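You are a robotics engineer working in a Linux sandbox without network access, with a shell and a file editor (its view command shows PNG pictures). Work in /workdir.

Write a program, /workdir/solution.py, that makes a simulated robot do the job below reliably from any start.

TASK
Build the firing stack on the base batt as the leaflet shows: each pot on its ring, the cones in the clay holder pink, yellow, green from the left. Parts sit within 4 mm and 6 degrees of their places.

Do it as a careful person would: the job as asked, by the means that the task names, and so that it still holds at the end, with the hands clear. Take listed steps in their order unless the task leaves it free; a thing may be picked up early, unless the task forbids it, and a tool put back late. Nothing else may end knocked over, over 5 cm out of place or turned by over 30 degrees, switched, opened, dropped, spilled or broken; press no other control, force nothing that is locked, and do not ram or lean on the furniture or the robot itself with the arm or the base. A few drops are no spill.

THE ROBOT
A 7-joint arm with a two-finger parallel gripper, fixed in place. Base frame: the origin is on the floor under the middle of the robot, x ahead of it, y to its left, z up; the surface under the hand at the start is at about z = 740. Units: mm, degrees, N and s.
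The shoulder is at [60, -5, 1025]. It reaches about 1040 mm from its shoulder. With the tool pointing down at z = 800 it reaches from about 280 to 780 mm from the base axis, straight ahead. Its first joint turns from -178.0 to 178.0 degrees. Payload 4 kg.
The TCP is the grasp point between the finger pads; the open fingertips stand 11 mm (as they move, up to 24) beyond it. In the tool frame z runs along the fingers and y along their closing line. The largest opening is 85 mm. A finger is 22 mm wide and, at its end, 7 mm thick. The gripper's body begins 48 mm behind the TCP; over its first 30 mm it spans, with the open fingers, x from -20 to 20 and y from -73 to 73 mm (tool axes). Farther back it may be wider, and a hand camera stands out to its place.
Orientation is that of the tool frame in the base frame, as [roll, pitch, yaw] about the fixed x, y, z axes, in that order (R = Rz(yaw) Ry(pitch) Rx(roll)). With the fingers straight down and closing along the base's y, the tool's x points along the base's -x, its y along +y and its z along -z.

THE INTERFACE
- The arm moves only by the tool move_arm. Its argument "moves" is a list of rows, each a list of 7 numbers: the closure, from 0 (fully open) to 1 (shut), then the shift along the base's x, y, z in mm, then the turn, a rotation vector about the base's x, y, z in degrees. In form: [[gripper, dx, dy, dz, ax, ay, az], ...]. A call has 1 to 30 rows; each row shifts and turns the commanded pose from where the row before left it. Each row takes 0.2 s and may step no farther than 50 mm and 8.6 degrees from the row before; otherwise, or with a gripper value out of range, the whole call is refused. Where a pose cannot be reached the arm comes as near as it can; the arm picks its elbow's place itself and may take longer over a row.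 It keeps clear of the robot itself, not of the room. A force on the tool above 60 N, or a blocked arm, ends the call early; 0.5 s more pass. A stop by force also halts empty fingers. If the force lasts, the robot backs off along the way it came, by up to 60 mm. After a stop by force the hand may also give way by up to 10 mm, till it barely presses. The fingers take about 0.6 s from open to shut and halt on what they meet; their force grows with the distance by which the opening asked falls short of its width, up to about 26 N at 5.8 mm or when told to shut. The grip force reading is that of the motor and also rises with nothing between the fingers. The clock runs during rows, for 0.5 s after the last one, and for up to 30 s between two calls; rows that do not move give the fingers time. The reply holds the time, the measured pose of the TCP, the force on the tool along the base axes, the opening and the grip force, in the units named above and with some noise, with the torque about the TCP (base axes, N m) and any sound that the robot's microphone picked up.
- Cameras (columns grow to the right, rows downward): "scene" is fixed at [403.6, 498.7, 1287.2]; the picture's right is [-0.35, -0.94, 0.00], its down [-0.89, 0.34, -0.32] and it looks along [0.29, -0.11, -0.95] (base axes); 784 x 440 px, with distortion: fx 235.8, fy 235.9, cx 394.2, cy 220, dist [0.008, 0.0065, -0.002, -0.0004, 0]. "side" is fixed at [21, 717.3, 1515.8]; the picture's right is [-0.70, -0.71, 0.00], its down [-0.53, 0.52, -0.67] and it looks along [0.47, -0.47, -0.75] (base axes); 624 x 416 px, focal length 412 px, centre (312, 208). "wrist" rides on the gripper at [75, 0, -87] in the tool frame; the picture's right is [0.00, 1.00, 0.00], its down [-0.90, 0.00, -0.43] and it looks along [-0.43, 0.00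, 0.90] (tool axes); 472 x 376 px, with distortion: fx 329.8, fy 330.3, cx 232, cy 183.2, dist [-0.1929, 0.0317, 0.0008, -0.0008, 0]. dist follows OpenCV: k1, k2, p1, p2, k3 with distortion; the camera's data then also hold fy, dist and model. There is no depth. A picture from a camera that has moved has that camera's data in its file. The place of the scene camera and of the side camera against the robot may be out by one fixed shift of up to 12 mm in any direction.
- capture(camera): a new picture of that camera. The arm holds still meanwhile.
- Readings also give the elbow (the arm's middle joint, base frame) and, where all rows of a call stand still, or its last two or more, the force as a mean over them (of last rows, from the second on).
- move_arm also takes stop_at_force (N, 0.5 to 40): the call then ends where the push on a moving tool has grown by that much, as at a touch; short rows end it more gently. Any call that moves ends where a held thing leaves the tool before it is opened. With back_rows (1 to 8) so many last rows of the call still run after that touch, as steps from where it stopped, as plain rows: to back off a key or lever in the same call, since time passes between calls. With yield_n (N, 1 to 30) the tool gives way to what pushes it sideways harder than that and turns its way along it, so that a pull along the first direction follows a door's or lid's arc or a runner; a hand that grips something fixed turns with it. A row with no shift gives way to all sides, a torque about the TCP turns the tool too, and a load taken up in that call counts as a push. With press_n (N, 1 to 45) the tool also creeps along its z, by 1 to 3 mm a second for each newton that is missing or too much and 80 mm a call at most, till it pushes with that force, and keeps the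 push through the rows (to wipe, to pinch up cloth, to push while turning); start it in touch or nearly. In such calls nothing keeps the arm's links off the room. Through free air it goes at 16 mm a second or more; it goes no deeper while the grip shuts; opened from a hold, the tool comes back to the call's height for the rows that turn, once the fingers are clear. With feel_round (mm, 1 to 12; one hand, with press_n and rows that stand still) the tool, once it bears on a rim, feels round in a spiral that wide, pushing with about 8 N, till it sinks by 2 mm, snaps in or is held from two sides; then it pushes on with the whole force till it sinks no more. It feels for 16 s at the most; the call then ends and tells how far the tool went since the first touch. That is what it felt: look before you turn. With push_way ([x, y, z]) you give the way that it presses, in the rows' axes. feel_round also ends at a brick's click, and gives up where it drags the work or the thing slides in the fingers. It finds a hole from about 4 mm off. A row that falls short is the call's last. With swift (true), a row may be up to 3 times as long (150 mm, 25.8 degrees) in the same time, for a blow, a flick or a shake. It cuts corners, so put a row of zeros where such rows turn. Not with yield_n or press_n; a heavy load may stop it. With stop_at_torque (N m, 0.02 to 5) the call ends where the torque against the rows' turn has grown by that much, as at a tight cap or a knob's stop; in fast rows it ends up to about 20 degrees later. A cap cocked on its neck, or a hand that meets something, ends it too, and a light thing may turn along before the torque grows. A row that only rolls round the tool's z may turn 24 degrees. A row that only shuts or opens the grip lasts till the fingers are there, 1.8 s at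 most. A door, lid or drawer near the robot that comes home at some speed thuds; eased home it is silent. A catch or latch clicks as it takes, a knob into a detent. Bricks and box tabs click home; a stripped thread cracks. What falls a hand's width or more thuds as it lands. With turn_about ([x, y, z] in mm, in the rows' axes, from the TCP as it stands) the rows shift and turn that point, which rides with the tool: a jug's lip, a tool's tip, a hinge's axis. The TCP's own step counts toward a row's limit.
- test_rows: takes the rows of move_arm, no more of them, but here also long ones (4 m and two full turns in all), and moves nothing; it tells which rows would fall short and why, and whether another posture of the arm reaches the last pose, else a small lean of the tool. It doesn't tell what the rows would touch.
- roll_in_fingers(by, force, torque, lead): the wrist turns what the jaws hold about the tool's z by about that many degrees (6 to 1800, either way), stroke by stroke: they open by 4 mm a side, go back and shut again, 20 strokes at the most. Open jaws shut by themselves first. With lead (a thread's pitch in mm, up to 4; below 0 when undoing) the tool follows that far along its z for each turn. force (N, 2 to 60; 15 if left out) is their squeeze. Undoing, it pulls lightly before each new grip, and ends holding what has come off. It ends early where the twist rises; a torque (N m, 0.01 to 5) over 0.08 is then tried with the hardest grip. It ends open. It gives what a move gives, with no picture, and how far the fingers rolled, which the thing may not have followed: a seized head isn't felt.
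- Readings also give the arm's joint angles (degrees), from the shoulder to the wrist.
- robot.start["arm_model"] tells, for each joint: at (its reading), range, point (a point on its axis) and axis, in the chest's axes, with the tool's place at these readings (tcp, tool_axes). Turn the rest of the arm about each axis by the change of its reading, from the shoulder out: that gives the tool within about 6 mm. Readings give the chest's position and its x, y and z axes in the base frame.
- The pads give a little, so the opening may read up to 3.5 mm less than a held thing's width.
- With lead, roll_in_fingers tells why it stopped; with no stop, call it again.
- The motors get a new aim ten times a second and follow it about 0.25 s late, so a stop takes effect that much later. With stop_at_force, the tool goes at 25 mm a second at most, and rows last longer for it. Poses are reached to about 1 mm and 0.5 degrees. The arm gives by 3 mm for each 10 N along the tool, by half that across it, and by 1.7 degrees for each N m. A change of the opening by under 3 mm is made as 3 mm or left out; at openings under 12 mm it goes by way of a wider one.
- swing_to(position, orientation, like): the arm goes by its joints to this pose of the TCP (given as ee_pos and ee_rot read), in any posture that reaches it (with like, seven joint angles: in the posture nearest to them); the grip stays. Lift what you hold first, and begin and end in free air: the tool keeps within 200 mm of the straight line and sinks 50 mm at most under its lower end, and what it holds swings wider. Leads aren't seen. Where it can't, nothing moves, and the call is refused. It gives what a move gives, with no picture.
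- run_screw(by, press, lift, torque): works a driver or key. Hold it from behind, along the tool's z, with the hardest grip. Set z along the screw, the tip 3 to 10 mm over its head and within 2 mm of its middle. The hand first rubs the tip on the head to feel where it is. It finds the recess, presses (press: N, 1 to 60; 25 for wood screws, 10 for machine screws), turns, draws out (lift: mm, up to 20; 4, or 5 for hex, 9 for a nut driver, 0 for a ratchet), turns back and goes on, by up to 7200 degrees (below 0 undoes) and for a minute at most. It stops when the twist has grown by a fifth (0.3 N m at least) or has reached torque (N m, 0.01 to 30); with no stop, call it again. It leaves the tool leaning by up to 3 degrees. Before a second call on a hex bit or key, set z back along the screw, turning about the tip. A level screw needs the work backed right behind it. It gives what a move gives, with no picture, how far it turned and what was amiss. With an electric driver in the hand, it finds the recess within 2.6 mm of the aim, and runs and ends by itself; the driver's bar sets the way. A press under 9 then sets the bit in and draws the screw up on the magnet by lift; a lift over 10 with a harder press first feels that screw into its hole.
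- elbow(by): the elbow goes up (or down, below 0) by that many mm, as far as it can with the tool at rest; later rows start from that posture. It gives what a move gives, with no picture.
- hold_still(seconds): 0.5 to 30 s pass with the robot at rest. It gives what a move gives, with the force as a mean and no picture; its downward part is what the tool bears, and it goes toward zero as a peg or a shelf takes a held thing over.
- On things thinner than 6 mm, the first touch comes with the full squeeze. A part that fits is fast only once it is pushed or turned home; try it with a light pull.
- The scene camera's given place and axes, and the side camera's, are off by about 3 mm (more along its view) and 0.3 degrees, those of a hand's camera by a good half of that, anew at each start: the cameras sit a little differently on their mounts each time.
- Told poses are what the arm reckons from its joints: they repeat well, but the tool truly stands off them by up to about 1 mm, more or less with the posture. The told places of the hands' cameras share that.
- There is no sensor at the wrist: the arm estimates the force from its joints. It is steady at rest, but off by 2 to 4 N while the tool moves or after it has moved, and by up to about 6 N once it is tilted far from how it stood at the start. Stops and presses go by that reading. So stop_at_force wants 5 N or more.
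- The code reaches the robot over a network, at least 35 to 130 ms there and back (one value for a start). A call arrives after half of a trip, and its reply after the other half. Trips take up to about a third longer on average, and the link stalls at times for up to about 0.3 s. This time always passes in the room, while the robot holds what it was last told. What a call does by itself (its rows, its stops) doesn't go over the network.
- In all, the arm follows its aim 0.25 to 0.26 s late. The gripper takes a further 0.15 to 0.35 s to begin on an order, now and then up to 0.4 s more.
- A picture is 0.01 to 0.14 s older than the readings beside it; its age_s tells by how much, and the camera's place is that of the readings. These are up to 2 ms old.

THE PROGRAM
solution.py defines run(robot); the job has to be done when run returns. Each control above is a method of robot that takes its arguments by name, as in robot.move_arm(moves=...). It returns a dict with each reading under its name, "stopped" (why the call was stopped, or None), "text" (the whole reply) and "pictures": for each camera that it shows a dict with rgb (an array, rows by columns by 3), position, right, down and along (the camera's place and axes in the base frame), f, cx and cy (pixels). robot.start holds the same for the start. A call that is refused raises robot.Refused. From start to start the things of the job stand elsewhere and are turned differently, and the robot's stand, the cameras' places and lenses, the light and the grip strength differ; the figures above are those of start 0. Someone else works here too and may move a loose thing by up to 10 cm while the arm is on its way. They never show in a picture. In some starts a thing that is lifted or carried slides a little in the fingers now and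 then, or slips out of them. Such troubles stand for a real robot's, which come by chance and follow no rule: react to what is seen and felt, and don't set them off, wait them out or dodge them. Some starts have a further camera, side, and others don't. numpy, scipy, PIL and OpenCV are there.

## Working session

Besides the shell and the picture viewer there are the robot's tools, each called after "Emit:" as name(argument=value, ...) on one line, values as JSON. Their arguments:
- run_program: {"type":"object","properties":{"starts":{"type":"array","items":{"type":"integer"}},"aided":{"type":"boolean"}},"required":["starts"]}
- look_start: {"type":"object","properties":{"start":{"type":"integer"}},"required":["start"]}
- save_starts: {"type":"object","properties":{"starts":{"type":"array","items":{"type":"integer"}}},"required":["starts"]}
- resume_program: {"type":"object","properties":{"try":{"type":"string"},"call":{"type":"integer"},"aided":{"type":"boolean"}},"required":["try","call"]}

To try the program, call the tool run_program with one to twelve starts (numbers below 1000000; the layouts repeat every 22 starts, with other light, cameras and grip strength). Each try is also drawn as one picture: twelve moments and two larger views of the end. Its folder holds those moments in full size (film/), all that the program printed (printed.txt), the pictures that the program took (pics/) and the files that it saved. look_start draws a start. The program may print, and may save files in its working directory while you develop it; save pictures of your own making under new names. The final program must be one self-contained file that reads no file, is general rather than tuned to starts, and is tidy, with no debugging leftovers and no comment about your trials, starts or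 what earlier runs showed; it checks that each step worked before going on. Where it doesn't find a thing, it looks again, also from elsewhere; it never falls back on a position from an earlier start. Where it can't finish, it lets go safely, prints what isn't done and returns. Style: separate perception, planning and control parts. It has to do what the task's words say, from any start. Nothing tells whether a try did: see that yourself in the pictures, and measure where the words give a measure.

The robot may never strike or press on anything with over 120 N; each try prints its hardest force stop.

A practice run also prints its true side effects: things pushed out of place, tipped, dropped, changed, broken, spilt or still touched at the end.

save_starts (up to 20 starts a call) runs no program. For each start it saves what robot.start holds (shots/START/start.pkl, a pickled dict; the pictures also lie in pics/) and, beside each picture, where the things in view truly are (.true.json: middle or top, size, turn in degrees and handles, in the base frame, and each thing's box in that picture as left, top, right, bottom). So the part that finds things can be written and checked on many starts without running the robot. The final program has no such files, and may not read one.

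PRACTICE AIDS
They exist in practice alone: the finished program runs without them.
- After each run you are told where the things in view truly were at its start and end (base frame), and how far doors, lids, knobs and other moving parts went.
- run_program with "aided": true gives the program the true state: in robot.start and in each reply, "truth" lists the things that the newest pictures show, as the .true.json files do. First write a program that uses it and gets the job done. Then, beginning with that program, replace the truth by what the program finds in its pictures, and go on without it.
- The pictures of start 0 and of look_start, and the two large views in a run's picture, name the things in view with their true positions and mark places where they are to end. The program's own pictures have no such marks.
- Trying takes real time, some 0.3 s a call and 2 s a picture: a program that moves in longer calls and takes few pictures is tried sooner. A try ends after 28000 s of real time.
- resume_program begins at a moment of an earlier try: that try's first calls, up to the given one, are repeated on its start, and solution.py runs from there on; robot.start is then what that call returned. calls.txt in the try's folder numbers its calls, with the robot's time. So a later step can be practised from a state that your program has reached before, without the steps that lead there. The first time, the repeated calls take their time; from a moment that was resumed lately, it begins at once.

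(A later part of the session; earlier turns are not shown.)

```bash
cd /workdir && cat src/a_geometry.py src/b_hand.py src/b_parts.py
```

```text
"""Builds the firing stack on the base batt, part by part, as the leaflet shows.

Every part has a small solid model. Perception fits these models to the hand camera's pictures,
planning picks grasps and paths that the arm reaches without touching anything, and control
carries each part over, feels it home and looks whether it sits right. Units: mm, degrees, N.
"""
import collections
import contextlib
import functools
import itertools
from dataclasses import dataclass, replace

import cv2
import numpy as np
from scipy.spatial.transform import Rotation

# ======================================================================================
# Geometry
# ======================================================================================

UP = np.array([0.0, 0.0, 1.0])


def pose(position=(0, 0, 0), turn=(0, 0, 0)):
    """A 4x4 transform from a position and a rotation vector."""
    matrix = np.eye(4)
    matrix[:3, :3] = cv2.Rodrigues(np.radians(np.array(turn, float)))[0]
    matrix[:3, 3] = position
    return matrix


def upright(x, y, z, yaw=0.0):
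    return pose((x, y, z), (0, 0, yaw))


def inverse(matrix):
    return np.linalg.inv(matrix)


def apply(matrix, points):
    return np.asarray(points, float) @ matrix[:3, :3].T + matrix[:3, 3]


def shifted(matrix, shift):
    result = matrix.copy()
    result[:3, 3] += shift
    return result


def turn_of(matrix):
    return Rotation.from_matrix(matrix[:3, :3]).as_rotvec(degrees=True)


def between(start, end, fraction):
    result = pose(turn=turn_of(end @ inverse(start)) * fraction) @ start
    result[:3, 3] = start[:3, 3] + (end[:3, 3] - start[:3, 3]) * fraction
    return result


def yaw_of(matrix):
    return np.degrees(np.arctan2(matrix[1, 0], matrix[0, 0]))


def angle_between(a, b):
    return np.degrees(np.arccos(np.clip(np.dot(a, b), -1, 1)))


def tilt_of(matrix):
    return angle_between(matrix[:3, 2], UP)


def wrap(angle, period=360.0):
    return (angle + period / 2) % period - period / 2


def unit(vectors):
    return vectors / np.maximum(np.linalg.norm(vectors, axis=-1, keepdims=True), 1e-9)


def heading(yaw):
    return np.array([np.cos(np.radians(yaw)), np.sin(np.radians(yaw)), 0.0])


def rectangle(width, depth, chamfer=0.0):
    x, y, c = width / 2, depth / 2, chamfer
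    if not c:
        return np.array([(x, -y), (x, y), (-x, y), (-x, -y)], float)
    return np.array([(x, c - y), (x, y - c), (x - c, y), (c - x, y),
                     (-x, y - c), (-x, c - y), (c - x, -y), (x - c, -y)], float)


TRIANGLE = np.array([heading(a)[:2] for a in (90, 210, 330)]) / np.sqrt(3)  # side 1, tip to +y


def edge_samples(points, tangents, first, second, painted=False):
    """Rows of: point, direction, the normals of the two faces that meet there, painted flag."""
    count = len(points)
    columns = [np.broadcast_to(c, (count, 3)) for c in (points, tangents, first, second)]
    return np.column_stack(columns + [np.full(count, float(painted))])


class Loft:
    """A convex outline (a unit circle if None) that is scaled along z by (z, scale) levels."""

    def __init__(self, levels, outline=None, at=(0, 0), spacing=2.5):
        self.z, self.scale = np.array(levels, float).T
        self.outline, self.at, self.spacing = outline, np.array([*at, 0.0]), spacing
        self.slopes = np.diff(self.scale) / np.maximum(np.diff(self.z), 1e-6)
        if outline is not None:
            self.sides = np.roll(outline, -1, 0) - outline
            self.normals = unit(self.sides[:, ::-1] * (1, -1))
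            self.offsets = (self.normals * outline).sum(1)

    def gap(self, points):
        """Roughly the distance of each point from the solid; below zero inside."""
        local = points - self.at
        z = local[..., 2]
        scale = np.interp(z, self.z, self.scale)
        if self.outline is None:
            side = np.hypot(local[..., 0], local[..., 1]) - scale
        else:
            side = (local[..., :2] @ self.normals.T - scale[..., None] * self.offsets).max(-1)
        end = np.maximum(self.z[0] - z, z - self.z[-1])
        return np.where((side > 0) & (end > 0), np.hypot(side, end), np.maximum(side, end))

    def ring(self, level):
        """Points round one level, their outward directions and their unscaled offsets."""
        scale = self.scale[level]
        if self.outline is None:
            count = max(16, int(2 * np.pi * scale / self.spacing))
            outward = np.array([heading(a)[:2] for a in np.arange(count) * 360 / count])
            flat, offsets = outward * scale, np.ones(count)
        else:
            counts = np.round(np.linalg.norm(self.sides, axis=1) * scale / self.spacing).astype(int)
            side = np.repeat(np.arange(len(counts)), counts)
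            along = np.concatenate([(np.arange(n) + 0.5) / max(n, 1) for n in counts])
            flat = (self.outline[side] + self.sides[side] * along[:, None]) * scale
            outward, offsets = self.normals[side], self.offsets[side]
        points = np.column_stack([flat, np.full(len(flat), self.z[level])]) + self.at
        return points, np.column_stack([outward, np.zeros(len(flat))]), offsets

    def wall(self, band, outward, offsets):
        """Normals of the wall between two levels, or of an end face."""
        if band < 0 or band >= len(self.slopes):
            return -UP if band < 0 else UP
        return unit(outward - np.multiply.outer(offsets, UP) * self.slopes[band])

    def heights(self, band):
        count = int(round((self.z[band + 1] - self.z[band]) / self.spacing))
        return self.z[band] + (np.arange(count) + 0.5) / max(count, 1) * np.diff(self.z)[band]

    def edges(self):
        found = []
        for level in range(len(self.z)):
            points, outward, offsets = self.ring(level)
            found.append(edge_samples(points, np.cross(UP, outward), self.wall(level - 1, outward, offsets),
                                      self.wall(level, outward, offsets)))
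        if self.outline is not None:
            normals = np.column_stack([self.normals, np.zeros(len(self.normals))])
            for band, corner in itertools.product(range(len(self.slopes)), range(len(normals))):
                walls = self.wall(band, normals, self.offsets)
                found.append(self.rib(band, self.outline[corner], walls[corner - 1], walls[corner]))
        return np.vstack(found)

    def rib(self, band, direction, first, second):
        z = self.heights(band)
        points = np.column_stack([np.outer(np.interp(z, self.z, self.scale), direction), z]) + self.at
        return edge_samples(points, unit(np.append(direction * self.slopes[band], 1.0)), first, second)

    def limbs(self, eye):
        """Where the line of sight grazes a round wall."""
        found = [np.zeros((0, 13))]
        if self.outline is not None:
            return found[0]
        local = eye - self.at
        for band, slope in enumerate(self.slopes):
            cosine = (self.scale[band] + slope * (local[2] - self.z[band])) / (np.hypot(*local[:2]) + 1e-9)
            if abs(cosine) < 0.98:
                for sign in (1, -1):
                    outward = heading(np.degrees(np.arctan2(local[1], local[0]) + sign * np.arccos(cosine)))
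                    normal, sight = self.wall(band, outward, 1.0), 0.2 * unit(local)
                    found.append(self.rib(band, outward[:2], normal + sight, normal - sight))
        return np.vstack(found)

    def mouth(self, painted=False):
        """The top rim, as the edge of a hollow or as a painted line."""
        points, outward, _ = self.ring(-1)
        return edge_samples(points, np.cross(UP, outward), UP, UP if painted else -outward, painted)


class Shape:
    """Solids less hollows, with painted lines; the origin is the middle of the underside."""

    def __init__(self, solids, hollows=(), lines=()):
        self.solids, self.hollows = solids, hollows
        self.fixed = np.vstack([s.edges() for s in solids] + [h.mouth() for h in hollows]
                               + [line.mouth(painted=True) for line in lines])
        self.surface = np.vstack([s.edges()[:, :3] for s in solids])
        self.box = np.array([self.surface.min(0), self.surface.max(0)])
        self.height = self.box[1, 2]
        self.radius = np.linalg.norm(self.surface[:, :2], axis=1).max()
        self.middle = self.height / 2 * UP
        self.bound = np.hypot(self.radius, self.height / 2)

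    def gap(self, points):
        gap = np.min([s.gap(points) for s in self.solids], axis=0)
        for hollow in self.hollows:
            depth = np.minimum(points[..., 2], (hollow.z[0] + hollow.z[-1]) / 2)
            gap = np.maximum(gap, -hollow.gap(np.concatenate([points[..., :2], depth[..., None]], -1)))
        return gap

    def core(self):
        """A few hundred points that fill the solid evenly."""
        points = np.random.default_rng(0).uniform(*self.box, (900, 3))
        return points[self.gap(points) < 0]

    def hides(self, points, eye):
        """Which of the points (in the shape's frame) this shape hides from the eye."""
        sight = unit(eye - points)
        bounds = (self.box[:, None] - points) / np.where(np.abs(sight) < 1e-9, 1e-9, sight)
        enter, leave = np.maximum(bounds.min(0).max(1), 1.0), bounds.max(0).min(1)
        hidden = enter < leave
        if hidden.any():
            steps = np.linspace(enter[hidden], leave[hidden], int((leave - enter).max() / 2.5) + 3).T
            rays = points[hidden, None] + sight[hidden, None] * steps[..., None]
            hidden[hidden] = (self.gap(rays) < -0.3).any(1)
        return hidden

    def outline(self, eye):
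        """The edge samples that show from the eye."""
        samples = np.vstack([self.fixed] + [s.limbs(eye) for s in self.solids])
        sight = unit(eye - samples[:, :3])
        first, second = ((samples[:, i:i + 3] * sight).sum(1) > 0 for i in (6, 9))
        sharp = (samples[:, 6:9] * samples[:, 9:12]).sum(1) < 0.6
        shows = (first != second) | (first & (sharp | (samples[:, 12] > 0)))
        shows &= np.abs((samples[:, 3:6] * sight).sum(1)) < 0.97
        samples = samples[shows]
        return samples[~self.hides(samples[:, :3], eye)]

# ======================================================================================
# Models: the hand
# ======================================================================================

FULL_OPENING = 85.0
CAMERA_MOUNT = pose((75, 0, -87), (0, -25.5, 0)) @ pose(turn=(0, 0, 90))


def finger_reach(opening):
    """How far the fingertips stand beyond the TCP; they swing on 57 mm links."""
    return 24.5 - 57.15 + np.sqrt(57.15 ** 2 - ((opening - 12) / 2) ** 2)


def bar(start, end, half_thickness, half_width, spacing):
    """Surface points of a box that runs between two (y, z) places of the tool frame."""
    start, end = np.array([0, *start], float), np.array([0, *end], float)
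    half_axes = np.array([(half_width, 0, 0), np.cross((half_thickness, 0, 0), unit(end - start)), (end - start) / 2])
    ticks = [np.linspace(-1, 1, int(np.ceil(2 * np.linalg.norm(axis) / spacing)) + 1) for axis in half_axes]
    grid = np.stack(np.meshgrid(*ticks), -1).reshape(-1, 3)
    return (start + end) / 2 + grid[np.abs(grid).max(1) == 1] @ half_axes


@functools.lru_cache(maxsize=None)
def finger_links(opening):
    """The convex pieces of both fingers as point clouds; the two pads come first."""
    y, z = opening / 2, finger_reach(opening)
    pieces = [bar((y + 3.6, z), (y + 3.6, z - 38), 3.6, 11, 4),
              bar((y + 8, z - 8), (y + 15, z - 48), 6, 8, 5),
              bar((y + 9, z - 43), (11, -86), 7, 19.5, 8),
              bar((y + 2, z - 46), (y + 33, z - 51), 8, 13.5, 8),
              bar((y + 26, z - 48), (61, -96), 8, 13.5, 8)]
    return [piece * (1, side, 1) for piece in pieces for side in (1, -1)]


HAND_BODY = np.vstack([bar((0, -76), (0, -200), 42, 38, 14),
                       bar((0, -78), (0, -124), 17, 21, 10) + (80, 0, 0),
                       bar((0, -78), (0, -126), 20, 11, 10) - (49, 0, 0),
                       bar((0, -165), (0, -205), 45, 25, 15) + (66, 0, 0)])
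# ======================================================================================
# Models: the parts and the leaflet's steps
# ======================================================================================

TABLE_HEIGHT = 740.0
PEGS = [(-83, -57), (83, -57), (0, 58)]
RINGS = [(-66.2, 24.2), (66.2, 24.2)]
HOLDER_PLACE = (0, -49.2)
SOCKETS = [(-30, -3.1), (0, -3.1), (30, -3.1)]


@dataclass(eq=False)
class Kind:
    """What a sort of part looks like and where it is gripped."""
    name: str
    shape: Shape
    tint: tuple               # log red over green and green over blue, against the table
    brightness: tuple         # range of log brightness, against the table
    period: int = 0           # the turn after which it looks the same; 0 for round things
    raised: float = 0.0       # how high its stand holds it over the table
    grip_width: float = 0.0
    grip_heights: tuple = ()  # where the fingertips may be, best first
    grip_yaws: tuple = tuple(range(0, 360, 15))
    grip_rolls: tuple = (0,)  # sideways leans, for a part that cannot be gripped from just any side
    tips: tuple = ()          # the tilts in which it can lie once it has fallen over

    def resting(self, tilt):
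        """Its pose when it rests on a level top with this tilt, with its middle over the origin."""
        tipped = pose(turn=(tilt, 0, 0)) @ pose(-self.shape.middle)
        return shifted(tipped, -apply(tipped, self.shape.surface)[:, 2].min() * UP)

    def twins(self, place):
        """The poses in which it fills the same place."""
        return [place @ upright(0, 0, 0, turn) for turn in range(0, 360, self.period or 15)]

    def nearest_twin(self, place, actual):
        turn = yaw_of(inverse(place) @ actual)
        return place @ upright(0, 0, 0, turn - wrap(turn, self.period) if self.period else turn)


@dataclass(eq=False)
class Part:
    kind: Kind
    pose: np.ndarray

    @property
    def middle(self):
        return apply(self.pose, self.kind.shape.middle)

    @property
    def surface(self):
        return apply(self.pose, self.kind.shape.surface)

    @property
    def fallen(self):
        return bool(self.kind.tips) and tilt_of(self.pose) > 45

    def gap(self, points):
        return self.kind.shape.gap(apply(inverse(self.pose), points))


def agrees(kind, actual, place, shift, turn, height=4.0):
    """Whether a part's pose is within these limits of a place."""
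    place = kind.nearest_twin(place, actual)
    offset = actual[:3, 3] - place[:3, 3]
    return (np.linalg.norm(offset[:2]) < shift and abs(offset[2]) < height
            and np.linalg.norm(turn_of(inverse(place) @ actual)) < turn)


def pot(levels, bore, floor=5):
    return Shape([Loft(levels)], [Loft([(floor, bore), (levels[-1][0], bore)])])


def prop(length):
    peg = Loft([(length, 6.5), (length + 14, 6.5), (length + 16, 4.7)], spacing=1.5)
    return Shape([Loft([(0, 13.5), (length, 13.5)], spacing=2), peg])


def slab(width, depth, height, at=(0, 0), chamfer=0.0, floor=0.0):
    return Loft([(floor, 1), (height, 1)], rectangle(width, depth, chamfer), at, spacing=3)


def rings(height):
    return [Loft([(0, 28), (height, 28)], at=at) for at in RINGS]


BATT_SHAPE = Shape([slab(200, 150, 16)] + [Loft([(16, 6), (22.5, 6), (24, 4.5)], at=at) for at in PEGS],
                   lines=rings(17.2) + [slab(101, 37, 17.2, HOLDER_PLACE)])
SHELF_SHAPE = Shape([slab(200, 150, 8)], [Loft([(-1, 8.2), (8, 8.2)], at=at, spacing=1.5) for at in PEGS]
                    + [slab(24, 48, 8, (x, 0), chamfer=2, floor=-1) for x in (-22, 22)], rings(9.2))
STAND_SHAPE = Shape([slab(16, 120, 18, (x, 1)) for x in (-60, 60)] + [slab(104, 16, 18, (0, -47))])
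HOLDER_SHAPE = Shape([slab(96, 32, 14)], [Loft([(5, 22.1), (14, 22.1)], TRIANGLE, at, 1.5) for at in SOCKETS])
RACK_SHAPE = Shape([slab(124, 44, 12)], [Loft([(-1, 12), (12, 12)], at=(x, 0)) for x in (-40, 0, 40)])
CONE_SHAPE = Shape([Loft([(0, 18.6), (9.6, 19.5), (58, 7.85)], TRIANGLE, spacing=1.5)])
DISH_SHAPE = Shape([Loft([(0, 26.5), (2, 28), (11, 28)])], [Loft([(5, 22), (9, 22)]), Loft([(9, 22), (11, 24)])])
LID_SHAPE = Shape([Loft([(0, 18.5), (2, 20), (7, 20)]), Loft([(7, 27), (10, 27)]),
                   Loft([(10, 7), (24, 9), (27, 7)], spacing=1.5)])
JAR_SHAPE = pot([(0, 22), (4.5, 26), (42, 26)], 22)
VASE_SHAPE = pot([(0, 18), (12.3, 25), (42, 25), (54.7, 13.5), (66, 15)], 10.9)
BOWL_SHAPE = pot([(0, 16), (6, 17.5), (14.4, 26), (36, 28)], 24.1, floor=8)
CUP_SHAPE = pot([(0, 17.6), (5, 21), (38.7, 23)], 18.9)

DARK, MIDDLING, LIGHT = (-1.1, -0.2), (-1.0, 0.05), (-0.15, 0.6)
BATT = Kind("batt", BATT_SHAPE, (-0.05, -0.08), LIGHT, period=360)
RACK = Kind("cone rack", RACK_SHAPE, (0.13, 0.15), MIDDLING, period=180)
STAND = Kind("shelf stand", STAND_SHAPE, (0.13, 0.15), MIDDLING, period=360)
SHELF = Kind("shelf", SHELF_SHAPE, (-0.05, -0.08), LIGHT, period=360, raised=18,
             grip_width=20, grip_heights=(-3, 1), grip_yaws=(90, 270))
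HOLDER = Kind("cone holder", HOLDER_SHAPE, (0.43, 0.1), MIDDLING, period=360,
              grip_width=32, grip_heights=(3,), grip_yaws=(0, 180), grip_rolls=(0, 7, -7, 13, -13))
CONES = [Kind(name + " cone", CONE_SHAPE, tint, MIDDLING, period=120,
              grip_width=17, grip_heights=(22, 30), grip_yaws=tuple(range(30, 360, 60)), tips=(94,))
         for name, tint in (("pink", (0.37, -0.25)), ("yellow", (0.06, 0.7)), ("green", (-0.53, 0.07)))]
JAR = Kind("jar", JAR_SHAPE, (-0.4, -0.4), MIDDLING, grip_width=52, grip_heights=(12, 22, 30), tips=(90, 180))
LID = Kind("lid", LID_SHAPE, (-0.54, -0.48), MIDDLING, grip_width=18, grip_heights=(13,))
VASE = Kind("vase", VASE_SHAPE, (-0.42, 0.02), MIDDLING, grip_width=50, grip_heights=(22, 30), tips=(90,))
BOWL = Kind("bowl", BOWL_SHAPE, (0.4, -0.02), MIDDLING, grip_width=56, grip_heights=(15, 22), tips=(85, 55, 180))
CUP = Kind("cup", CUP_SHAPE, (0.06, 0.42), MIDDLING, grip_width=46, grip_heights=(12, 20, 28), tips=(87, 180))
DISH = Kind("dish", DISH_SHAPE, (-0.08, -0.15), LIGHT, grip_width=56, grip_heights=(3,))
TALL_PROP = Kind("tall prop", prop(78), (0.13, 0.05), DARK, grip_width=27, grip_heights=(50, 60), tips=(90,))
SHORT_PROP = Kind("short prop", prop(50), (-0.09, -0.17), DARK, grip_width=27, grip_heights=(24, 34), tips=(90,))

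LOOSE_THINGS = [SHELF, SHELF, HOLDER, RACK, LID, JAR, VASE, BOWL, CUP, DISH,
                *[TALL_PROP] * 3, *[SHORT_PROP] * 3, *CONES]


@dataclass(eq=False)
class Step:
    """One part of the leaflet and its place in the frame of an earlier part."""
    name: str
    kind: Kind
    base: str
    place: tuple
    entry: float = 0.0   # how far it sinks onto a peg or into a socket
    follow: float = 0.5  # how much of its base's error it takes over
    leeway: float = 2.1  # how far off it may be set down at the first try

    @property
    def on_batt(self):
        """Its place in the batt's frame."""
        return sum((step.on_batt for step in STEPS if step.name == self.base), np.array(self.place, float))


CORNERS = ("left", "right", "back")
STEPS = [
    Step("holder", HOLDER, "batt", (*HOLDER_PLACE, 16), leeway=1.4),
    *[Step(kind.name, kind, "holder", (*socket, 5), 9, follow=1, leeway=2.5) for kind, socket in zip(CONES, SOCKETS)],
    Step("jar", JAR, "batt", (*RINGS[0], 16)),
    Step("vase", VASE, "batt", (*RINGS[1], 16)),
    Step("lid", LID, "jar", (0, 0, 35), 7),
    *[Step(corner + " tall prop", TALL_PROP, "batt", (*peg, 16), 8) for corner, peg in zip(CORNERS, PEGS)],
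    Step("lower shelf", SHELF, "batt", (0, 0, 94), 16),
    Step("dish", DISH, "lower shelf", (*RINGS[0], 8)),
    Step("cup", CUP, "lower shelf", (*RINGS[1], 8)),
    Step("bowl", BOWL, "dish", (0, 0, 5), 6),
    *[Step(corner + " short prop", SHORT_PROP, corner + " tall prop", (0, 0, 86), 8) for corner in CORNERS],
    Step("top shelf", SHELF, "batt", (0, 0, 152), 16),
]
```

```bash
cd /workdir && cat src/c_view.py src/c_xfit.py
```

```text
# ======================================================================================
# Perception: pictures
# ======================================================================================

PICTURE_SIZE = (560, 430)
PICTURE_MIDDLE = np.array(PICTURE_SIZE) / 2


def log_colours(rgb):
    """Brightness, red over green and green over blue, as logarithms."""
    mix = np.array([[1 / 3, 1 / 3, 1 / 3], [1, -1, 0], [0, 1, -1]], np.float32)
    return cv2.transform(np.log(np.maximum(rgb, 0) + 4), mix)


def sample(image, pixels, method=cv2.INTER_LINEAR):
    return cv2.remap(image, pixels.astype(np.float32), None, method)


@dataclass
class Eye:
    """What is learnt about the hand camera: its place, focal length and colour cast."""
    mount: np.ndarray
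    zoom: float = 1.0
    table_warmth: float = -np.inf


class View:
    """One picture of the hand camera, freed of lens distortion, and where it was taken."""

    def __init__(self, picture, tool, opening, eye):
        self.tool, self.eye, self.focal = tool, eye, picture["f"]
        told = np.array([[self.focal, 0, picture["cx"] - 0.5], [0, picture.get("fy", self.focal), picture["cy"] - 0.5],
                         [0, 0, 1]])
        distortion = np.array(picture.get("dist", np.zeros(5)), float)
        ideal = np.array([[self.focal, 0, PICTURE_MIDDLE[0]], [0, self.focal, PICTURE_MIDDLE[1]], [0, 0, 1]])
        source = cv2.initUndistortRectifyMap(told, distortion, None, ideal, PICTURE_SIZE, cv2.CV_32FC2)[0]
        smooth = cv2.GaussianBlur(picture["rgb"].astype(np.float32), (0, 0), 0.7)
        self.rgb = cv2.remap(smooth, source, None, cv2.INTER_CUBIC, borderMode=cv2.BORDER_REPLICATE)
        self.free = ((source > 2) & (source < np.array(smooth.shape[1::-1]) - 3)).all(-1).astype(np.float32)
        for link in finger_links(round(opening)):
            hull = cv2.convexHull(self.pixels(apply(inverse(eye.mount), link)).round().astype(np.int32))
            cv2.fillConvexPoly(self.free, hull, 0)
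            cv2.polylines(self.free, [hull], True, 0, 5)

    @property
    def camera(self):
        return self.tool @ self.eye.mount

    @property
    def lens(self):
        focal = self.focal * self.eye.zoom
        return np.array([[focal, 0, PICTURE_MIDDLE[0]], [0, focal, PICTURE_MIDDLE[1]], [0, 0, 1]])

    def pixels(self, points):
        """Where points of the camera's frame show."""
        return points[..., :2] / np.maximum(points[..., 2:], 1) * (self.focal * self.eye.zoom) + PICTURE_MIDDLE

    def project(self, points):
        return self.pixels(apply(inverse(self.camera), points))

    def shows(self, pixels):
        return sample(self.free, pixels.reshape(1, -1, 2), cv2.INTER_NEAREST).reshape(pixels.shape[:-1]) > 0

    def warmth(self):
        return cv2.blur(log_colours(self.rgb)[..., 1:].sum(-1), (5, 5)) * self.free

    @property
    def wood(self):
        """Which pixels have the colour of the table."""
        return np.abs(self.warmth - self.eye.table_warmth) < 0.12

    def table_share(self, points):
        """How many of these points of the table's plane lie on the table."""
        return float(sample(self.wood.astype(np.float32), self.project(points)[None]).mean())

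    def tones(self):
        """Log colours against those of the table, which takes out exposure and colour cast."""
        colours = log_colours(self.rgb)
        return colours - np.median(colours[self.wood if self.wood.any() else self.free > 0], axis=0)

    def slopes(self):
        """Products of the colour gradients, from which the contrast across any line follows."""
        smooth = cv2.GaussianBlur(self.rgb, (0, 0), 1.0)
        across, down = (cv2.Sobel(smooth, -1, *order, scale=0.25) for order in ((1, 0), (0, 1)))
        return np.dstack([(a * b).sum(-1) for a, b in ((across, across), (across, 2 * down), (down, down))])

    def likeness(self, kind):
        """How much each pixel has the colour of this kind of part, from 0 to 1."""
        brightness, first, second = cv2.split(self.tones)
        strength = np.hypot(*kind.tint)
        along = (first * kind.tint[0] + second * kind.tint[1]) / strength ** 2
        across = (first * kind.tint[1] - second * kind.tint[0]) / strength / (0.045 + 0.15 * strength)
        low, high = kind.brightness
        return (np.interp(along, (0.25, 0.7, 1.6, 2.4), (0, 1, 1, 0)) * np.exp(-across ** 2 / 2)
                * np.interp(brightness, (low - 0.4, low, high, high + 0.15), (0, 1, 1, 0))).astype(np.float32)
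# ======================================================================================
# Perception: fitting a model's edges to pictures
# ======================================================================================

class Trace:
    """The edges of a part that one view shows, with their places and normals in the picture."""

    def __init__(self, view, part, others=()):
        self.view, self.part = view, part
        eye = view.camera[:3, 3]
        samples = part.kind.shape.outline(apply(inverse(part.pose), eye))
        points = apply(part.pose, samples[:, :3])
        self.whole = len(samples)
        visible = view.shows(view.project(points)) if len(points) else np.zeros(0, bool)
        for other in others:
            if other is not part and visible.any():
                frame = inverse(other.pose)
                visible[visible] = ~other.kind.shape.hides(apply(frame, points[visible]), apply(frame, eye))
        samples, points = samples[visible], points[visible]
        self.points, self.painted = samples[:, :3], samples[:, 12] > 0
        self.pixels = view.project(points)
        self.along = unit(view.project(points + 0.1 * samples[:, 3:6] @ part.pose[:3, :3].T) - self.pixels)
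        self.normals = self.along[:, ::-1] * (1, -1)

    def __len__(self):
        return len(self.points)

    def contrasts(self, poses):
        """For each pose of the part, how much contrast lies across its edges in all."""
        pick = slice(None, None, len(self) // 200 + 1)
        frames = inverse(self.view.camera) @ poses
        pixels = self.view.pixels(self.points[pick] @ frames[:, :3, :3].transpose(0, 2, 1) + frames[:, None, :3, 3])
        u, v = self.normals[pick].T
        contrast = np.sqrt(np.abs((sample(self.view.slopes, pixels) * np.column_stack([u * u, u * v, v * v])).sum(-1)))
        return (contrast / (contrast + 20)).mean(1) * len(self)

    def match(self, reach):
        """Pairs each sample with the best edge of the picture within `reach` pixels across it."""
        offsets = np.arange(-reach - 2, reach + 2.01, 0.5)
        lines = self.pixels[:, None] + self.normals[:, None] * offsets[:, None]
        profile = sum(sample(self.view.rgb, lines + self.along[:, None] * k, cv2.INTER_CUBIC) for k in (-1, 0, 1)) / 3
        grey = profile.mean(-1)
        step = np.linalg.norm(profile[:, 5:-3] - profile[:, 3:-5], axis=-1)
        line = np.maximum((grey[:, :-8] + grey[:, 8:]) / 2 - grey[:, 4:-4], 0)
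        response = np.where(self.painted[:, None], line, step)
        before, here, after = response[:, :-2], response[:, 1:-1], response[:, 2:]
        peaks = here * ((here >= before) & (here > after))
        best = np.arange(len(self)), np.argmax(peaks * np.exp(-0.5 * (offsets[5:-5] / reach) ** 2), axis=1)
        bend = np.minimum(before[best] - 2 * here[best] + after[best], -1e-6)
        self.weights = np.clip((peaks[best] - 3) / 12, 0, 1)
        offset = offsets[5:-5][best[1]] + np.clip(0.25 * (before[best] - after[best]) / bend, -0.25, 0.25)
        self.targets = self.pixels + self.normals * offset[:, None]
        return self

    def tinted(self):
        """The share of the edges that have the part's colour on one side."""
        sides = self.pixels + self.normals * np.array([-3, -1.5, 1.5, 3])[:, None, None]
        return float(sample(self.view.likeness(self.part.kind), sides).max(0).mean())

    def misfit(self, in_camera):
        return ((self.view.pixels(apply(in_camera, self.points)) - self.targets) * self.normals).sum(1)


def solve(misfit, weights, guess, spreads, reach):
    """One robust Gauss-Newton step for unknowns that are expected near zero, within their spreads."""
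    errors = misfit(guess)
    slopes = np.column_stack([(misfit(guess + nudge) - errors) / 0.01 for nudge in np.eye(len(guess)) * 0.01])
    step, stiffness = np.zeros(len(guess)), 1 / spreads ** 2
    for tolerance in reach * np.array([1.0, 0.6, 0.4, 0.3, 0.3]):
        trust = weights / (1 + ((errors + slopes @ step) / tolerance) ** 2) ** 2
        normal = slopes.T @ (slopes * trust[:, None]) + np.diag(stiffness)
        step = -np.linalg.solve(normal, slopes.T @ (trust * errors) + stiffness * guess)
    return guess + step, errors + slopes @ step


def support_of(weights, errors):
    """The share of a model's edges that lie on edges of the pictures."""
    return float(np.mean(weights * np.exp(-errors ** 2)))


def moved(part_pose, middle, change):
    """The pose after a shift and a turn about the part's middle, both along the base's axes."""
    return pose(middle + change[:3], change[3:]) @ pose(-middle) @ part_pose


def traces_of(part, views, others):
    return [trace for trace in (Trace(view, part, others) for view in views) if len(trace) > 10]


def refine(group, views, others, spreads, reaches=(3, 2, 1.5)):
    """Fits parts that move as one to the views. Returns the share of their edges that the views confirm."""
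    origins, middle = {part: part.pose for part in group}, group[0].middle
    change, support = np.zeros(6), 0.0
    for reach in reaches:
        traces = [trace.match(reach) for part in group for trace in traces_of(part, views, others)]
        if not traces:
            return 0.0
        cameras = [inverse(trace.view.camera) for trace in traces]
        weights = np.concatenate([trace.weights for trace in traces])

        def misfit(x):
            motion = moved(np.eye(4), middle, x)
            return np.concatenate([trace.misfit(camera @ motion @ origins[trace.part])
                                   for trace, camera in zip(traces, cameras)])

        change, errors = solve(misfit, weights, change, np.array(spreads, float), reach)
        support = support_of(weights, errors)
        for part in group:
            part.pose = moved(origins[part], middle, change)
    return support


def wide_reaches(shape):
    """Reaches that draw in a rough guess; a small part would lose its way with the widest."""
    return [reach for reach in (20, 16, 12, 8, 6, 4, 3, 2, 1.5) if reach < 2 + shape.bound / 6]


def slide_search(part, views, others, reach, turns=(0,), axes=np.eye(3)[:2]):
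    """Moves the part to the shift (along two axes) and turn at which its edges meet most contrast."""
    distance = min(np.linalg.norm(view.camera[:3, 3] - part.middle) for view in views)
    ticks = np.linspace(-reach, reach, 2 * int(np.ceil(reach / (distance / 250))) + 1)
    shifts = np.stack(np.meshgrid(ticks, ticks), -1).reshape(-1, 2) @ axes
    best = (0.0, part.pose)
    for turn in turns:
        trial = Part(part.kind, moved(part.pose, part.middle, np.array([0, 0, 0, *np.cross(*axes) * turn])))
        traces = traces_of(trial, views, [other for other in others if other is not part])
        if traces:
            poses = np.repeat(trial.pose[None], len(shifts), 0)
            poses[:, :3, 3] += shifts
            scores = sum(trace.contrasts(poses) for trace in traces) / (sum(map(len, traces)) + 10)
            best = max(best, (scores.max(), poses[scores.argmax()]), key=lambda entry: entry[0])
    part.pose = best[1]


def calibrate(plate, views, eye):
    """Fits a plate and the camera's true place and focal length to views from several sides. Returns the support."""
    origin = upright(*plate.pose[:2, 3], TABLE_HEIGHT + plate.kind.raised, yaw_of(plate.pose))
    middle = apply(origin, plate.kind.shape.middle)
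    spreads = np.array([10, 10, 0.8, 0.05, 0.05, 10, 2, 2, 3, 0.3, 0.3, 0.3, 0.6] + [0.35, 0.35, 0.2] * len(views))
    change = np.zeros(len(spreads))

    def adopt(x):
        plate.pose = moved(origin, middle, x[:6])
        eye.mount, eye.zoom = CAMERA_MOUNT @ pose(x[6:9], x[9:12]), 1 + x[12] / 100

    def misfit(x):
        adopt(x)
        sway = dict(zip(views, x[13:].reshape(-1, 3)))
        return np.concatenate([trace.misfit(inverse(trace.view.camera) @ shifted(plate.pose, sway[trace.view]))
                               for trace in traces])

    adopt(change)
    for reach in wide_reaches(plate.kind.shape):
        traces = [trace.match(reach) for trace in traces_of(plate, views, ())]
        if not traces:
            return 0.0
        weights = np.concatenate([trace.weights for trace in traces])
        change, errors = solve(misfit, weights, change, spreads, reach)
        adopt(change)
    return support_of(weights, errors)
```

```bash
cd /workdir && cat src/c_yfind.py src/d_kinematics.py
```

```text
# ======================================================================================
# Perception: finding and following parts
# ======================================================================================

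# How far a fit may shift (x, y, z) and turn (about x, y, z) a part, as standard deviations.
RESTING = (10, 10, 0.3, 0.1, 0.1, 10)
ASKEW = (10, 10, 6, 8, 8, 10)
SETTLED = (1.5, 1.5, 0.3, 0.05, 0.05, 1.5)
GRIPPED = (2, 2, 0.2, 0.7, 0.7, 5)
IN_HAND = (1, 1, 0.6, 1.5, 1.5, 3)
SLID = (4, 4, 4, 6, 6, 6)
SET_DOWN = (3, 3, 1.5, 1, 1, 5)

# The share of a part's edges that a picture shows where the part is, and where it is not.
CERTAIN, CLEAR, CONFIRMED, GONE = 0.55, 0.45, 0.33, 0.22

# By a part's symmetry: the turn after which its patch of colour repeats, and the turns that its edges then decide.
SEARCH_TURNS = {0: (0, [0]), 120: (0, range(0, 120, 15)), 180: (180, [-3, 0, 3]),
                360: (180, [-3, 0, 3, 177, 180, 183]), "fallen": (180, range(0, 360, 6))}
LEANINGS = [np.zeros(3)] + [lean * heading(yaw) for lean in (15, 30, 45) for yaw in range(0, 360, 1800 // (lean + 25))]


def section(shape, attitude, height, ticks):
    """Which cells of a level grid lie inside the shape at this height."""
    cells = np.stack(np.meshgrid(ticks, ticks, [height]), -1)[:, :, 0]
    return shape.gap(apply(inverse(attitude), cells)) < 0


class ColourMap:
    """Pictures laid over a level grid, to find where a colour fills a part's volume."""

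    def __init__(self, views, table, middle, reach, cell):
        self.views, self.cell = views, cell
        self.corner, self.size = np.array(middle[:2]) - reach, int(2 * reach / cell)
        self.bare = self.depth(self.layer([view.wood for view in views], table) > 0.5)
        self.on_table = self.depth(self.depth(self.bare < 10) < 140) > 115

    def depth(self, cells):
        """How far inside the marked area each cell lies."""
        return np.minimum(cv2.distanceTransform(cells.astype(np.uint8), cv2.DIST_L2, 3), self.size) * self.cell

    def layer(self, images, height):
        """The mean, over each cell, of what the images show at this height."""
        total, count = np.zeros((2, self.size, self.size), np.float32)
        grid = np.array([[self.cell, 0, self.corner[0]], [0, self.cell, self.corner[1]], [0, 0, height], [0, 0, 1]])
        flags = cv2.INTER_LINEAR | cv2.WARP_INVERSE_MAP
        for view, image in zip(self.views, images):
            mapping = view.lens @ inverse(view.camera)[:3] @ grid
            total += cv2.warpPerspective(image * view.free, mapping, total.shape, flags=flags)
            count += cv2.warpPerspective(view.free, mapping, total.shape, flags=flags)
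        return total / (count + 0.01)

    def bare_spots(self, radius):
        """The middles of patches of bare table."""
        return self.corner + np.argwhere(self.bare[::10, ::10] > radius)[:, ::-1] * 10 * self.cell

    def candidates(self, kind, attitude, floor, period):
        """The likeliest poses, with their scores, of a part that rests in this attitude at this height."""
        shape = kind.shape
        surface = apply(attitude, shape.surface)
        half = int((np.linalg.norm(surface[:, :2], axis=1).max() + 12) / self.cell)
        ticks = np.arange(-half, half + 1) * self.cell
        heights = np.arange(surface[:, 2].max() - 0.5, surface[:, 2].min(), -2.0)
        areas = np.array([section(shape, attitude, height, ticks).sum() for height in heights])
        heights = heights[np.argmax(areas > 0.3 * areas.max())::9][:3]
        images = [view.likeness(kind) for view in self.views]
        layers = [self.layer(images, floor + height) for height in heights]
        yaws = np.arange(0, period, np.clip(500 / half / self.cell, 4, 30)) if period else np.zeros(1)
        best, best_yaw = np.zeros((2, self.size, self.size), np.float32)
        for yaw in yaws:
            sections = [section(shape, upright(0, 0, 0, yaw) @ attitude, height, ticks) for height in heights]
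            distance = self.depth(~sections[0])
            surround = (distance > 4) & (distance < 12)
            score = np.mean([cv2.filter2D(layer, -1, inside / np.float32(max(inside.sum(), 1)))
                             for layer, inside in zip(layers, sections)], axis=0)
            score -= cv2.filter2D(layers[0], -1, surround / np.float32(surround.sum()))
            best_yaw[score > best] = yaw
            best = np.maximum(best, score * self.on_table)
        while best.max() > 0.08:
            row, column = np.unravel_index(best.argmax(), best.shape)
            x, y = self.corner + np.array([column, row]) * self.cell
            yield float(best[row, column]), upright(x, y, floor, best_yaw[row, column]) @ attitude
            cv2.circle(best, (int(column), int(row)), int(max(0.7 * shape.radius, 16) / self.cell), 0, -1)


def best_views(views, part, count=4):
    """The views that show most of a part from nearest by."""
    points = part.surface[::7]
    worth = [view.shows(view.project(points)).mean() ** 2 / np.linalg.norm(view.camera[:3, 3] - part.middle)
             for view in views]
    return [views[i] for i in np.argsort(worth)[::-1][:count] if worth[i] > 0.25 * max(worth)]


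def overlap(part, other):
    """Whether a part would lie in another, or in its stand."""
    points = apply(part.pose, part.kind.shape.core)
    if other.kind.raised:
        points[:, 2] = np.maximum(points[:, 2], other.middle[2])
    return np.mean(other.gap(points) < 0) > 0.1


class Scene:
    """The table, the parts that have been found on it, and where they are."""

    def __init__(self):
        self.eye = Eye(CAMERA_MOUNT)
        self.table = TABLE_HEIGHT
        self.parts = []
        self.bare_spots = []

    def learn_table(self, view):
        """Takes the warmest colour that fills a good part of any view for that of the table."""
        self.eye.table_warmth = max(self.eye.table_warmth, float(np.percentile(view.warmth[view.free > 0], 80)))

    def colour_map(self, views, middle, reach=700):
        return ColourMap(views, self.table, middle, reach, 2.5 if reach > 400 else 2.0)

    def lacking(self):
        kinds = list(LOOSE_THINGS)
        for part in self.parts:
            if part.kind in kinds:
                kinds.remove(part.kind)
        return kinds

    def forget(self, part):
        self.parts = [other for other in self.parts if other is not part]

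    def has_room(self, part, ignored=None):
        return not any(overlap(part, other) for other in self.parts if other is not ignored)

    def guesses(self, kind, colours, count, floor, tilt=0, plate=None):
        """Parts that may rest at this height and tilt, each with measures of how well colour and edges agree."""
        period, turns = SEARCH_TURNS["fallen" if tilt % 180 else kind.period]
        reach, found = 4 + kind.shape.radius / 15 + (6 if tilt else 0), []
        for colour, guess in colours.candidates(kind, kind.resting(tilt), floor, period):
            part = Part(kind, guess)
            borne = plate is None or plate.gap(np.append(part.middle[:2], floor)) < 13
            views = best_views(colours.views, part) if borne and self.has_room(part) else []
            if views:
                slide_search(part, views, self.parts, reach, turns)
                found.append((colour, refine([part], views, self.parts, RESTING), part))
            if len(found) == count:
                break
        return found

    def plates(self, views):
        """What may be the batt, likeliest first."""
        colours = self.colour_map(views, np.mean([view.tool[:3, 3] for view in views], 0))
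        guesses = sorted(self.guesses(BATT, colours, 6, self.table), key=lambda guess: -guess[0] * guess[1])
        return [part for _, _, part in guesses[:3]]

    def adopt_batt(self, plate, views):
        """Calibrates the camera on a plate. Returns the batt, unless a shelf explains the views better."""
        rivals = [Part(kind, plate.pose @ upright(0, 0, 0, turn)) for kind in (BATT, SHELF) for turn in (0, 180)]
        best = max(rivals, key=lambda rival: calibrate(rival, views, self.eye))
        if calibrate(best, views, self.eye) < CERTAIN:
            self.eye.mount, self.eye.zoom = CAMERA_MOUNT, 1.0
        elif best.kind is BATT:
            self.parts, self.table = [best], best.pose[2, 3]
            return best
        return None

    def discover(self, kinds, colours):
        """Adds one upright part for each of these kinds that the pictures show, and the stand under a shelf."""
        for kind in dict.fromkeys(kinds):
            wanted = kinds.count(kind)
            guesses = self.guesses(kind, colours, wanted + 4, self.table + kind.raised)
            for colour, support, part in sorted(guesses, key=lambda guess: -guess[0] * guess[1]):
                if wanted and colour * support > 0.12 and self.has_room(part):
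                    self.parts.append(part)
                    if kind is SHELF:
                        self.parts.append(Part(STAND, shifted(part.pose, -kind.raised * UP)))
                    wanted -= 1

    def floors(self, kind):
        """The heights at which a part may have come to rest, each with the plate that would have to bear it."""
        if kind is SHELF:
            top = max(part.surface[:, 2].max() for part in self.parts)
            return [(height, None) for height in np.arange(self.table, top + 1, kind.raised)]
        return [(self.table, None)] + [(plate.pose[2, 3] + plate.kind.shape.solids[0].z[-1], plate)
                                       for plate in self.parts if plate.kind in (BATT, SHELF)]

    def tipped_off(self, shelf, views):
        """Fits, with their supports, of a shelf that has tipped off the stack and leans against it."""
        outward = shelf.middle - next(part for part in self.parts if part.kind is BATT).middle
        azimuth = np.degrees(np.arctan2(outward[1], outward[0]))
        for lean, swerve, out, aside in itertools.product((22, 44), (-30, 0, 30), (0, 35, 70), (-20, 20)):
            shift = out * heading(azimuth) + aside * heading(azimuth + 90)
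            trial = Part(SHELF, moved(shelf.pose, shelf.middle, np.append(shift, lean * heading(azimuth + swerve + 90))))
            trial.pose = shifted(trial.pose, (self.table - trial.surface[:, 2].min()) * UP)
            slide_search(trial, views, self.parts, 14, (-8, 0, 8))
            yield refine([trial], views, self.parts, ASKEW, wide_reaches(SHELF_SHAPE)), trial

    def search(self, lost, colours):
        """Poses, best first, for a lost part that may stand, lie or lean anywhere."""
        kind, found = lost.kind, []
        for (floor, plate), tilt in itertools.product(self.floors(kind), (0, *kind.tips)):
            for colour, support, part in self.guesses(kind, colours, 2 if plate else 7, floor, tilt, plate):
                if colour * support > 0.05:
                    nearness = 1 / (1 + np.linalg.norm((part.middle - lost.middle)[:2]) / 400)
                    found.append((np.sqrt(colour) * support * nearness, part))
        if kind is SHELF:
            views = best_views(colours.views, Part(kind, upright(*lost.middle[:2], self.table)), 3)
            found += [fit for fit in self.tipped_off(lost, views or colours.views) if fit[0] > CLEAR]
        distinct = []
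        for _, part in sorted(found, key=lambda entry: -entry[0]):
            alike = [other.middle for other in distinct if other.fallen == part.fallen]
            if all(np.linalg.norm(part.middle - middle) > 0.4 * kind.shape.radius for middle in alike):
                distinct.append(part)
        return [part.pose for part in distinct]

    def track(self, part, views, spreads, reach=0.0, turns=(0,), axes=np.eye(3)[:2]):
        """Follows a part from where it was last known; it stays there unless the views confirm the fit."""
        others = [other for other in self.parts if other is not part]
        best = Part(part.kind, part.pose)
        support = refine([best], views, others, spreads)
        if reach:
            searched = Part(part.kind, part.pose)
            slide_search(searched, views, others, reach, turns, axes)
            rival = refine([searched], views, others, spreads)
            if rival > support + 0.02:
                best, support = searched, rival
        if support > CONFIRMED:
            part.pose = best.pose
        return support

    def examine(self, part, views):
        """Fits a part that may be turned otherwise than guessed, or lean. Returns the support."""
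        others = [other for other in self.parts if other is not part]
        weight = apply(part.pose, part.kind.shape.core.mean(0))
        ends = (0, 180) if part.fallen or part.kind.period == 360 else (0,)
        turns = range(-45, 61, 15) if part.kind in CONES and not part.fallen else range(-10, 11, 5)
        best = (0.0, part.pose)
        for lean, end in itertools.product(LEANINGS, ends):
            if lean.any() and best[0] > CERTAIN:
                break
            trial = Part(part.kind, moved(moved(part.pose, weight, np.append(np.zeros(5), end)), weight,
                                          np.append(np.zeros(3), lean)))
            slide_search(trial, views, others, 14, turns if part.kind.period or part.fallen or lean.any() else (0,))
            fits = [] if lean.any() else [(refine([trial], views, others, RESTING), trial.pose)]
            support = refine([trial], views, others, ASKEW, wide_reaches(part.kind.shape))
            fits += [(support - (0.15 if lean.any() else 0.1), trial.pose)] if self.has_room(trial, part) else []
            best = max([best, *fits], key=lambda fit: fit[0])
        support, part.pose = best
        return support if self.has_colour(part, views) else 0.0

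    def track_together(self, group, views):
        """Follows a part on the table and all that it bears. Returns False if the views show that they are gone."""
        foot = group[0].pose
        for part in group:
            part.pose = upright(*foot[:2, 3], self.table, yaw_of(foot)) @ inverse(foot) @ part.pose
        if sum(len(trace) for part in group for trace in traces_of(part, views, self.parts)) < 150:
            return True
        before = [part.pose for part in group]
        support = refine(group, views, self.parts, SETTLED, (5, 3, 2, 1.5))
        if support < CONFIRMED:
            for part, earlier in zip(group, before):
                part.pose = earlier
        return support > GONE

    def has_colour(self, part, views):
        return any(trace.tinted() > 0.25 for trace in traces_of(part, views, self.parts))

    def plain_views(self, part, views):
        """The views that show nearly all of a part from near by."""
        near = [view for view in views if np.linalg.norm(part.middle - view.camera[:3, 3]) < 340]
        return [trace.view for trace in traces_of(part, near, self.parts) if len(trace) > max(30, 0.7 * trace.whole)]

    def is_gone(self, part, view):
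        """Whether the view should show the part plainly, and does not."""
        return bool(self.plain_views(part, [view])) and self.track(part, [view], RESTING, 4) < GONE
# ======================================================================================
# Planning: the arm
# ======================================================================================

TOOL_DOWN = np.diag([-1.0, 1.0, -1.0, 1.0])
UPPER_ARM, FOREARM, WRIST_TO_TCP = 420.8, 314.4, 309.0


def tool_pose(position, yaw, lean=0.0):
    """The fingers point down, the camera looks toward `yaw`; a lean raises the camera's side."""
    return upright(*position, yaw) @ pose(turn=(0, lean, 0)) @ TOOL_DOWN


class Kinematics:
    """What the arm reaches with its elbow up, and paths that swing round its shoulder."""

    def __init__(self, start):
        foot, shoulder = start["arm_model"]["point"][:2]
        self.shoulder = np.array(start["chest position"]) + (foot[0], foot[1], shoulder[2])

    def polar(self, tool):
        """Azimuth, radius, height, spin (0..360, 180 in the wrist's middle) and lean of a pose."""
        offset = tool[:3, 3] - self.shoulder
        azimuth = np.degrees(np.arctan2(offset[1], offset[0]))
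        local = upright(0, 0, 0, -azimuth) @ tool @ TOOL_DOWN
        lean = unit(np.cross(UP, local[:3, 2])) * tilt_of(local)
        spin = yaw_of(pose(turn=-lean) @ local) % 360
        return np.array([azimuth, np.hypot(*offset[:2]), tool[2, 3], spin, *lean[:2]])

    def from_polar(self, azimuth, radius, height, spin, lean_x=0.0, lean_y=0.0):
        base = upright(*self.shoulder[:2], 0, azimuth)
        return base @ pose((radius, 0, height), (lean_x, lean_y, 0)) @ tool_pose((0, 0, 0), spin)

    def posture(self, tool):
        """The distance from shoulder to wrist, the wrist's bend and its roll."""
        along = tool[:3, 2]
        wrist = tool[:3, 3] - WRIST_TO_TCP * along - self.shoulder
        span = np.linalg.norm(wrist)
        cosine = (span ** 2 + FOREARM ** 2 - UPPER_ARM ** 2) / (2 * span * FOREARM)
        slope = np.arcsin(wrist[2] / span) - np.arccos(np.clip(cosine, -1, 1))
        outward = unit(wrist * (1, 1, 0))
        forearm = outward * np.cos(slope) + UP * np.sin(slope)
        hinge = unit(np.cross(along, forearm))
        bend = angle_between(forearm, along) * np.sign(np.dot(hinge, np.cross(outward, UP)))
        return span, bend, np.degrees(np.arctan2(-hinge @ tool[:3, 0], hinge @ tool[:3, 1]))

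    def strain(self, tool):
        """Zero for an easy pose, about one near the arm's limits, infinite beyond them."""
        span, bend, roll = self.posture(tool)
        spin = self.polar(tool)[3] - 180
        if not 290 < span < 722 or not 8 < bend < 112 or max(abs(roll), abs(spin)) > 158:
            return np.inf
        beyond = ((span - 680) / 40, (330 - span) / 40, (28 - bend) / 15, (max(abs(roll), abs(spin)) - 110) / 35)
        return float(np.sum(np.maximum(beyond, 0) ** 2))

    def drawn_in(self, tool):
        """The pose, drawn toward the shoulder until the arm reaches it."""
        outward = unit((tool[:3, 3] - self.shoulder) * (1, 1, 0))
        for _ in range(60):
            if self.posture(tool)[0] < 722:
                break
            tool = shifted(tool, -4 * outward)
        return tool

    def swing(self, start, end, spin=None):
        """Poses from start to end round the shoulder; `spin` tells how far the wrist is wound."""
        first, last = self.polar(start), self.polar(end)
        if spin is not None:
            first[3] = spin + wrap(first[3] - spin)
        return [self.from_polar(*(first + (last - first) * k)) for k in np.linspace(0, 1, 25)]
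```

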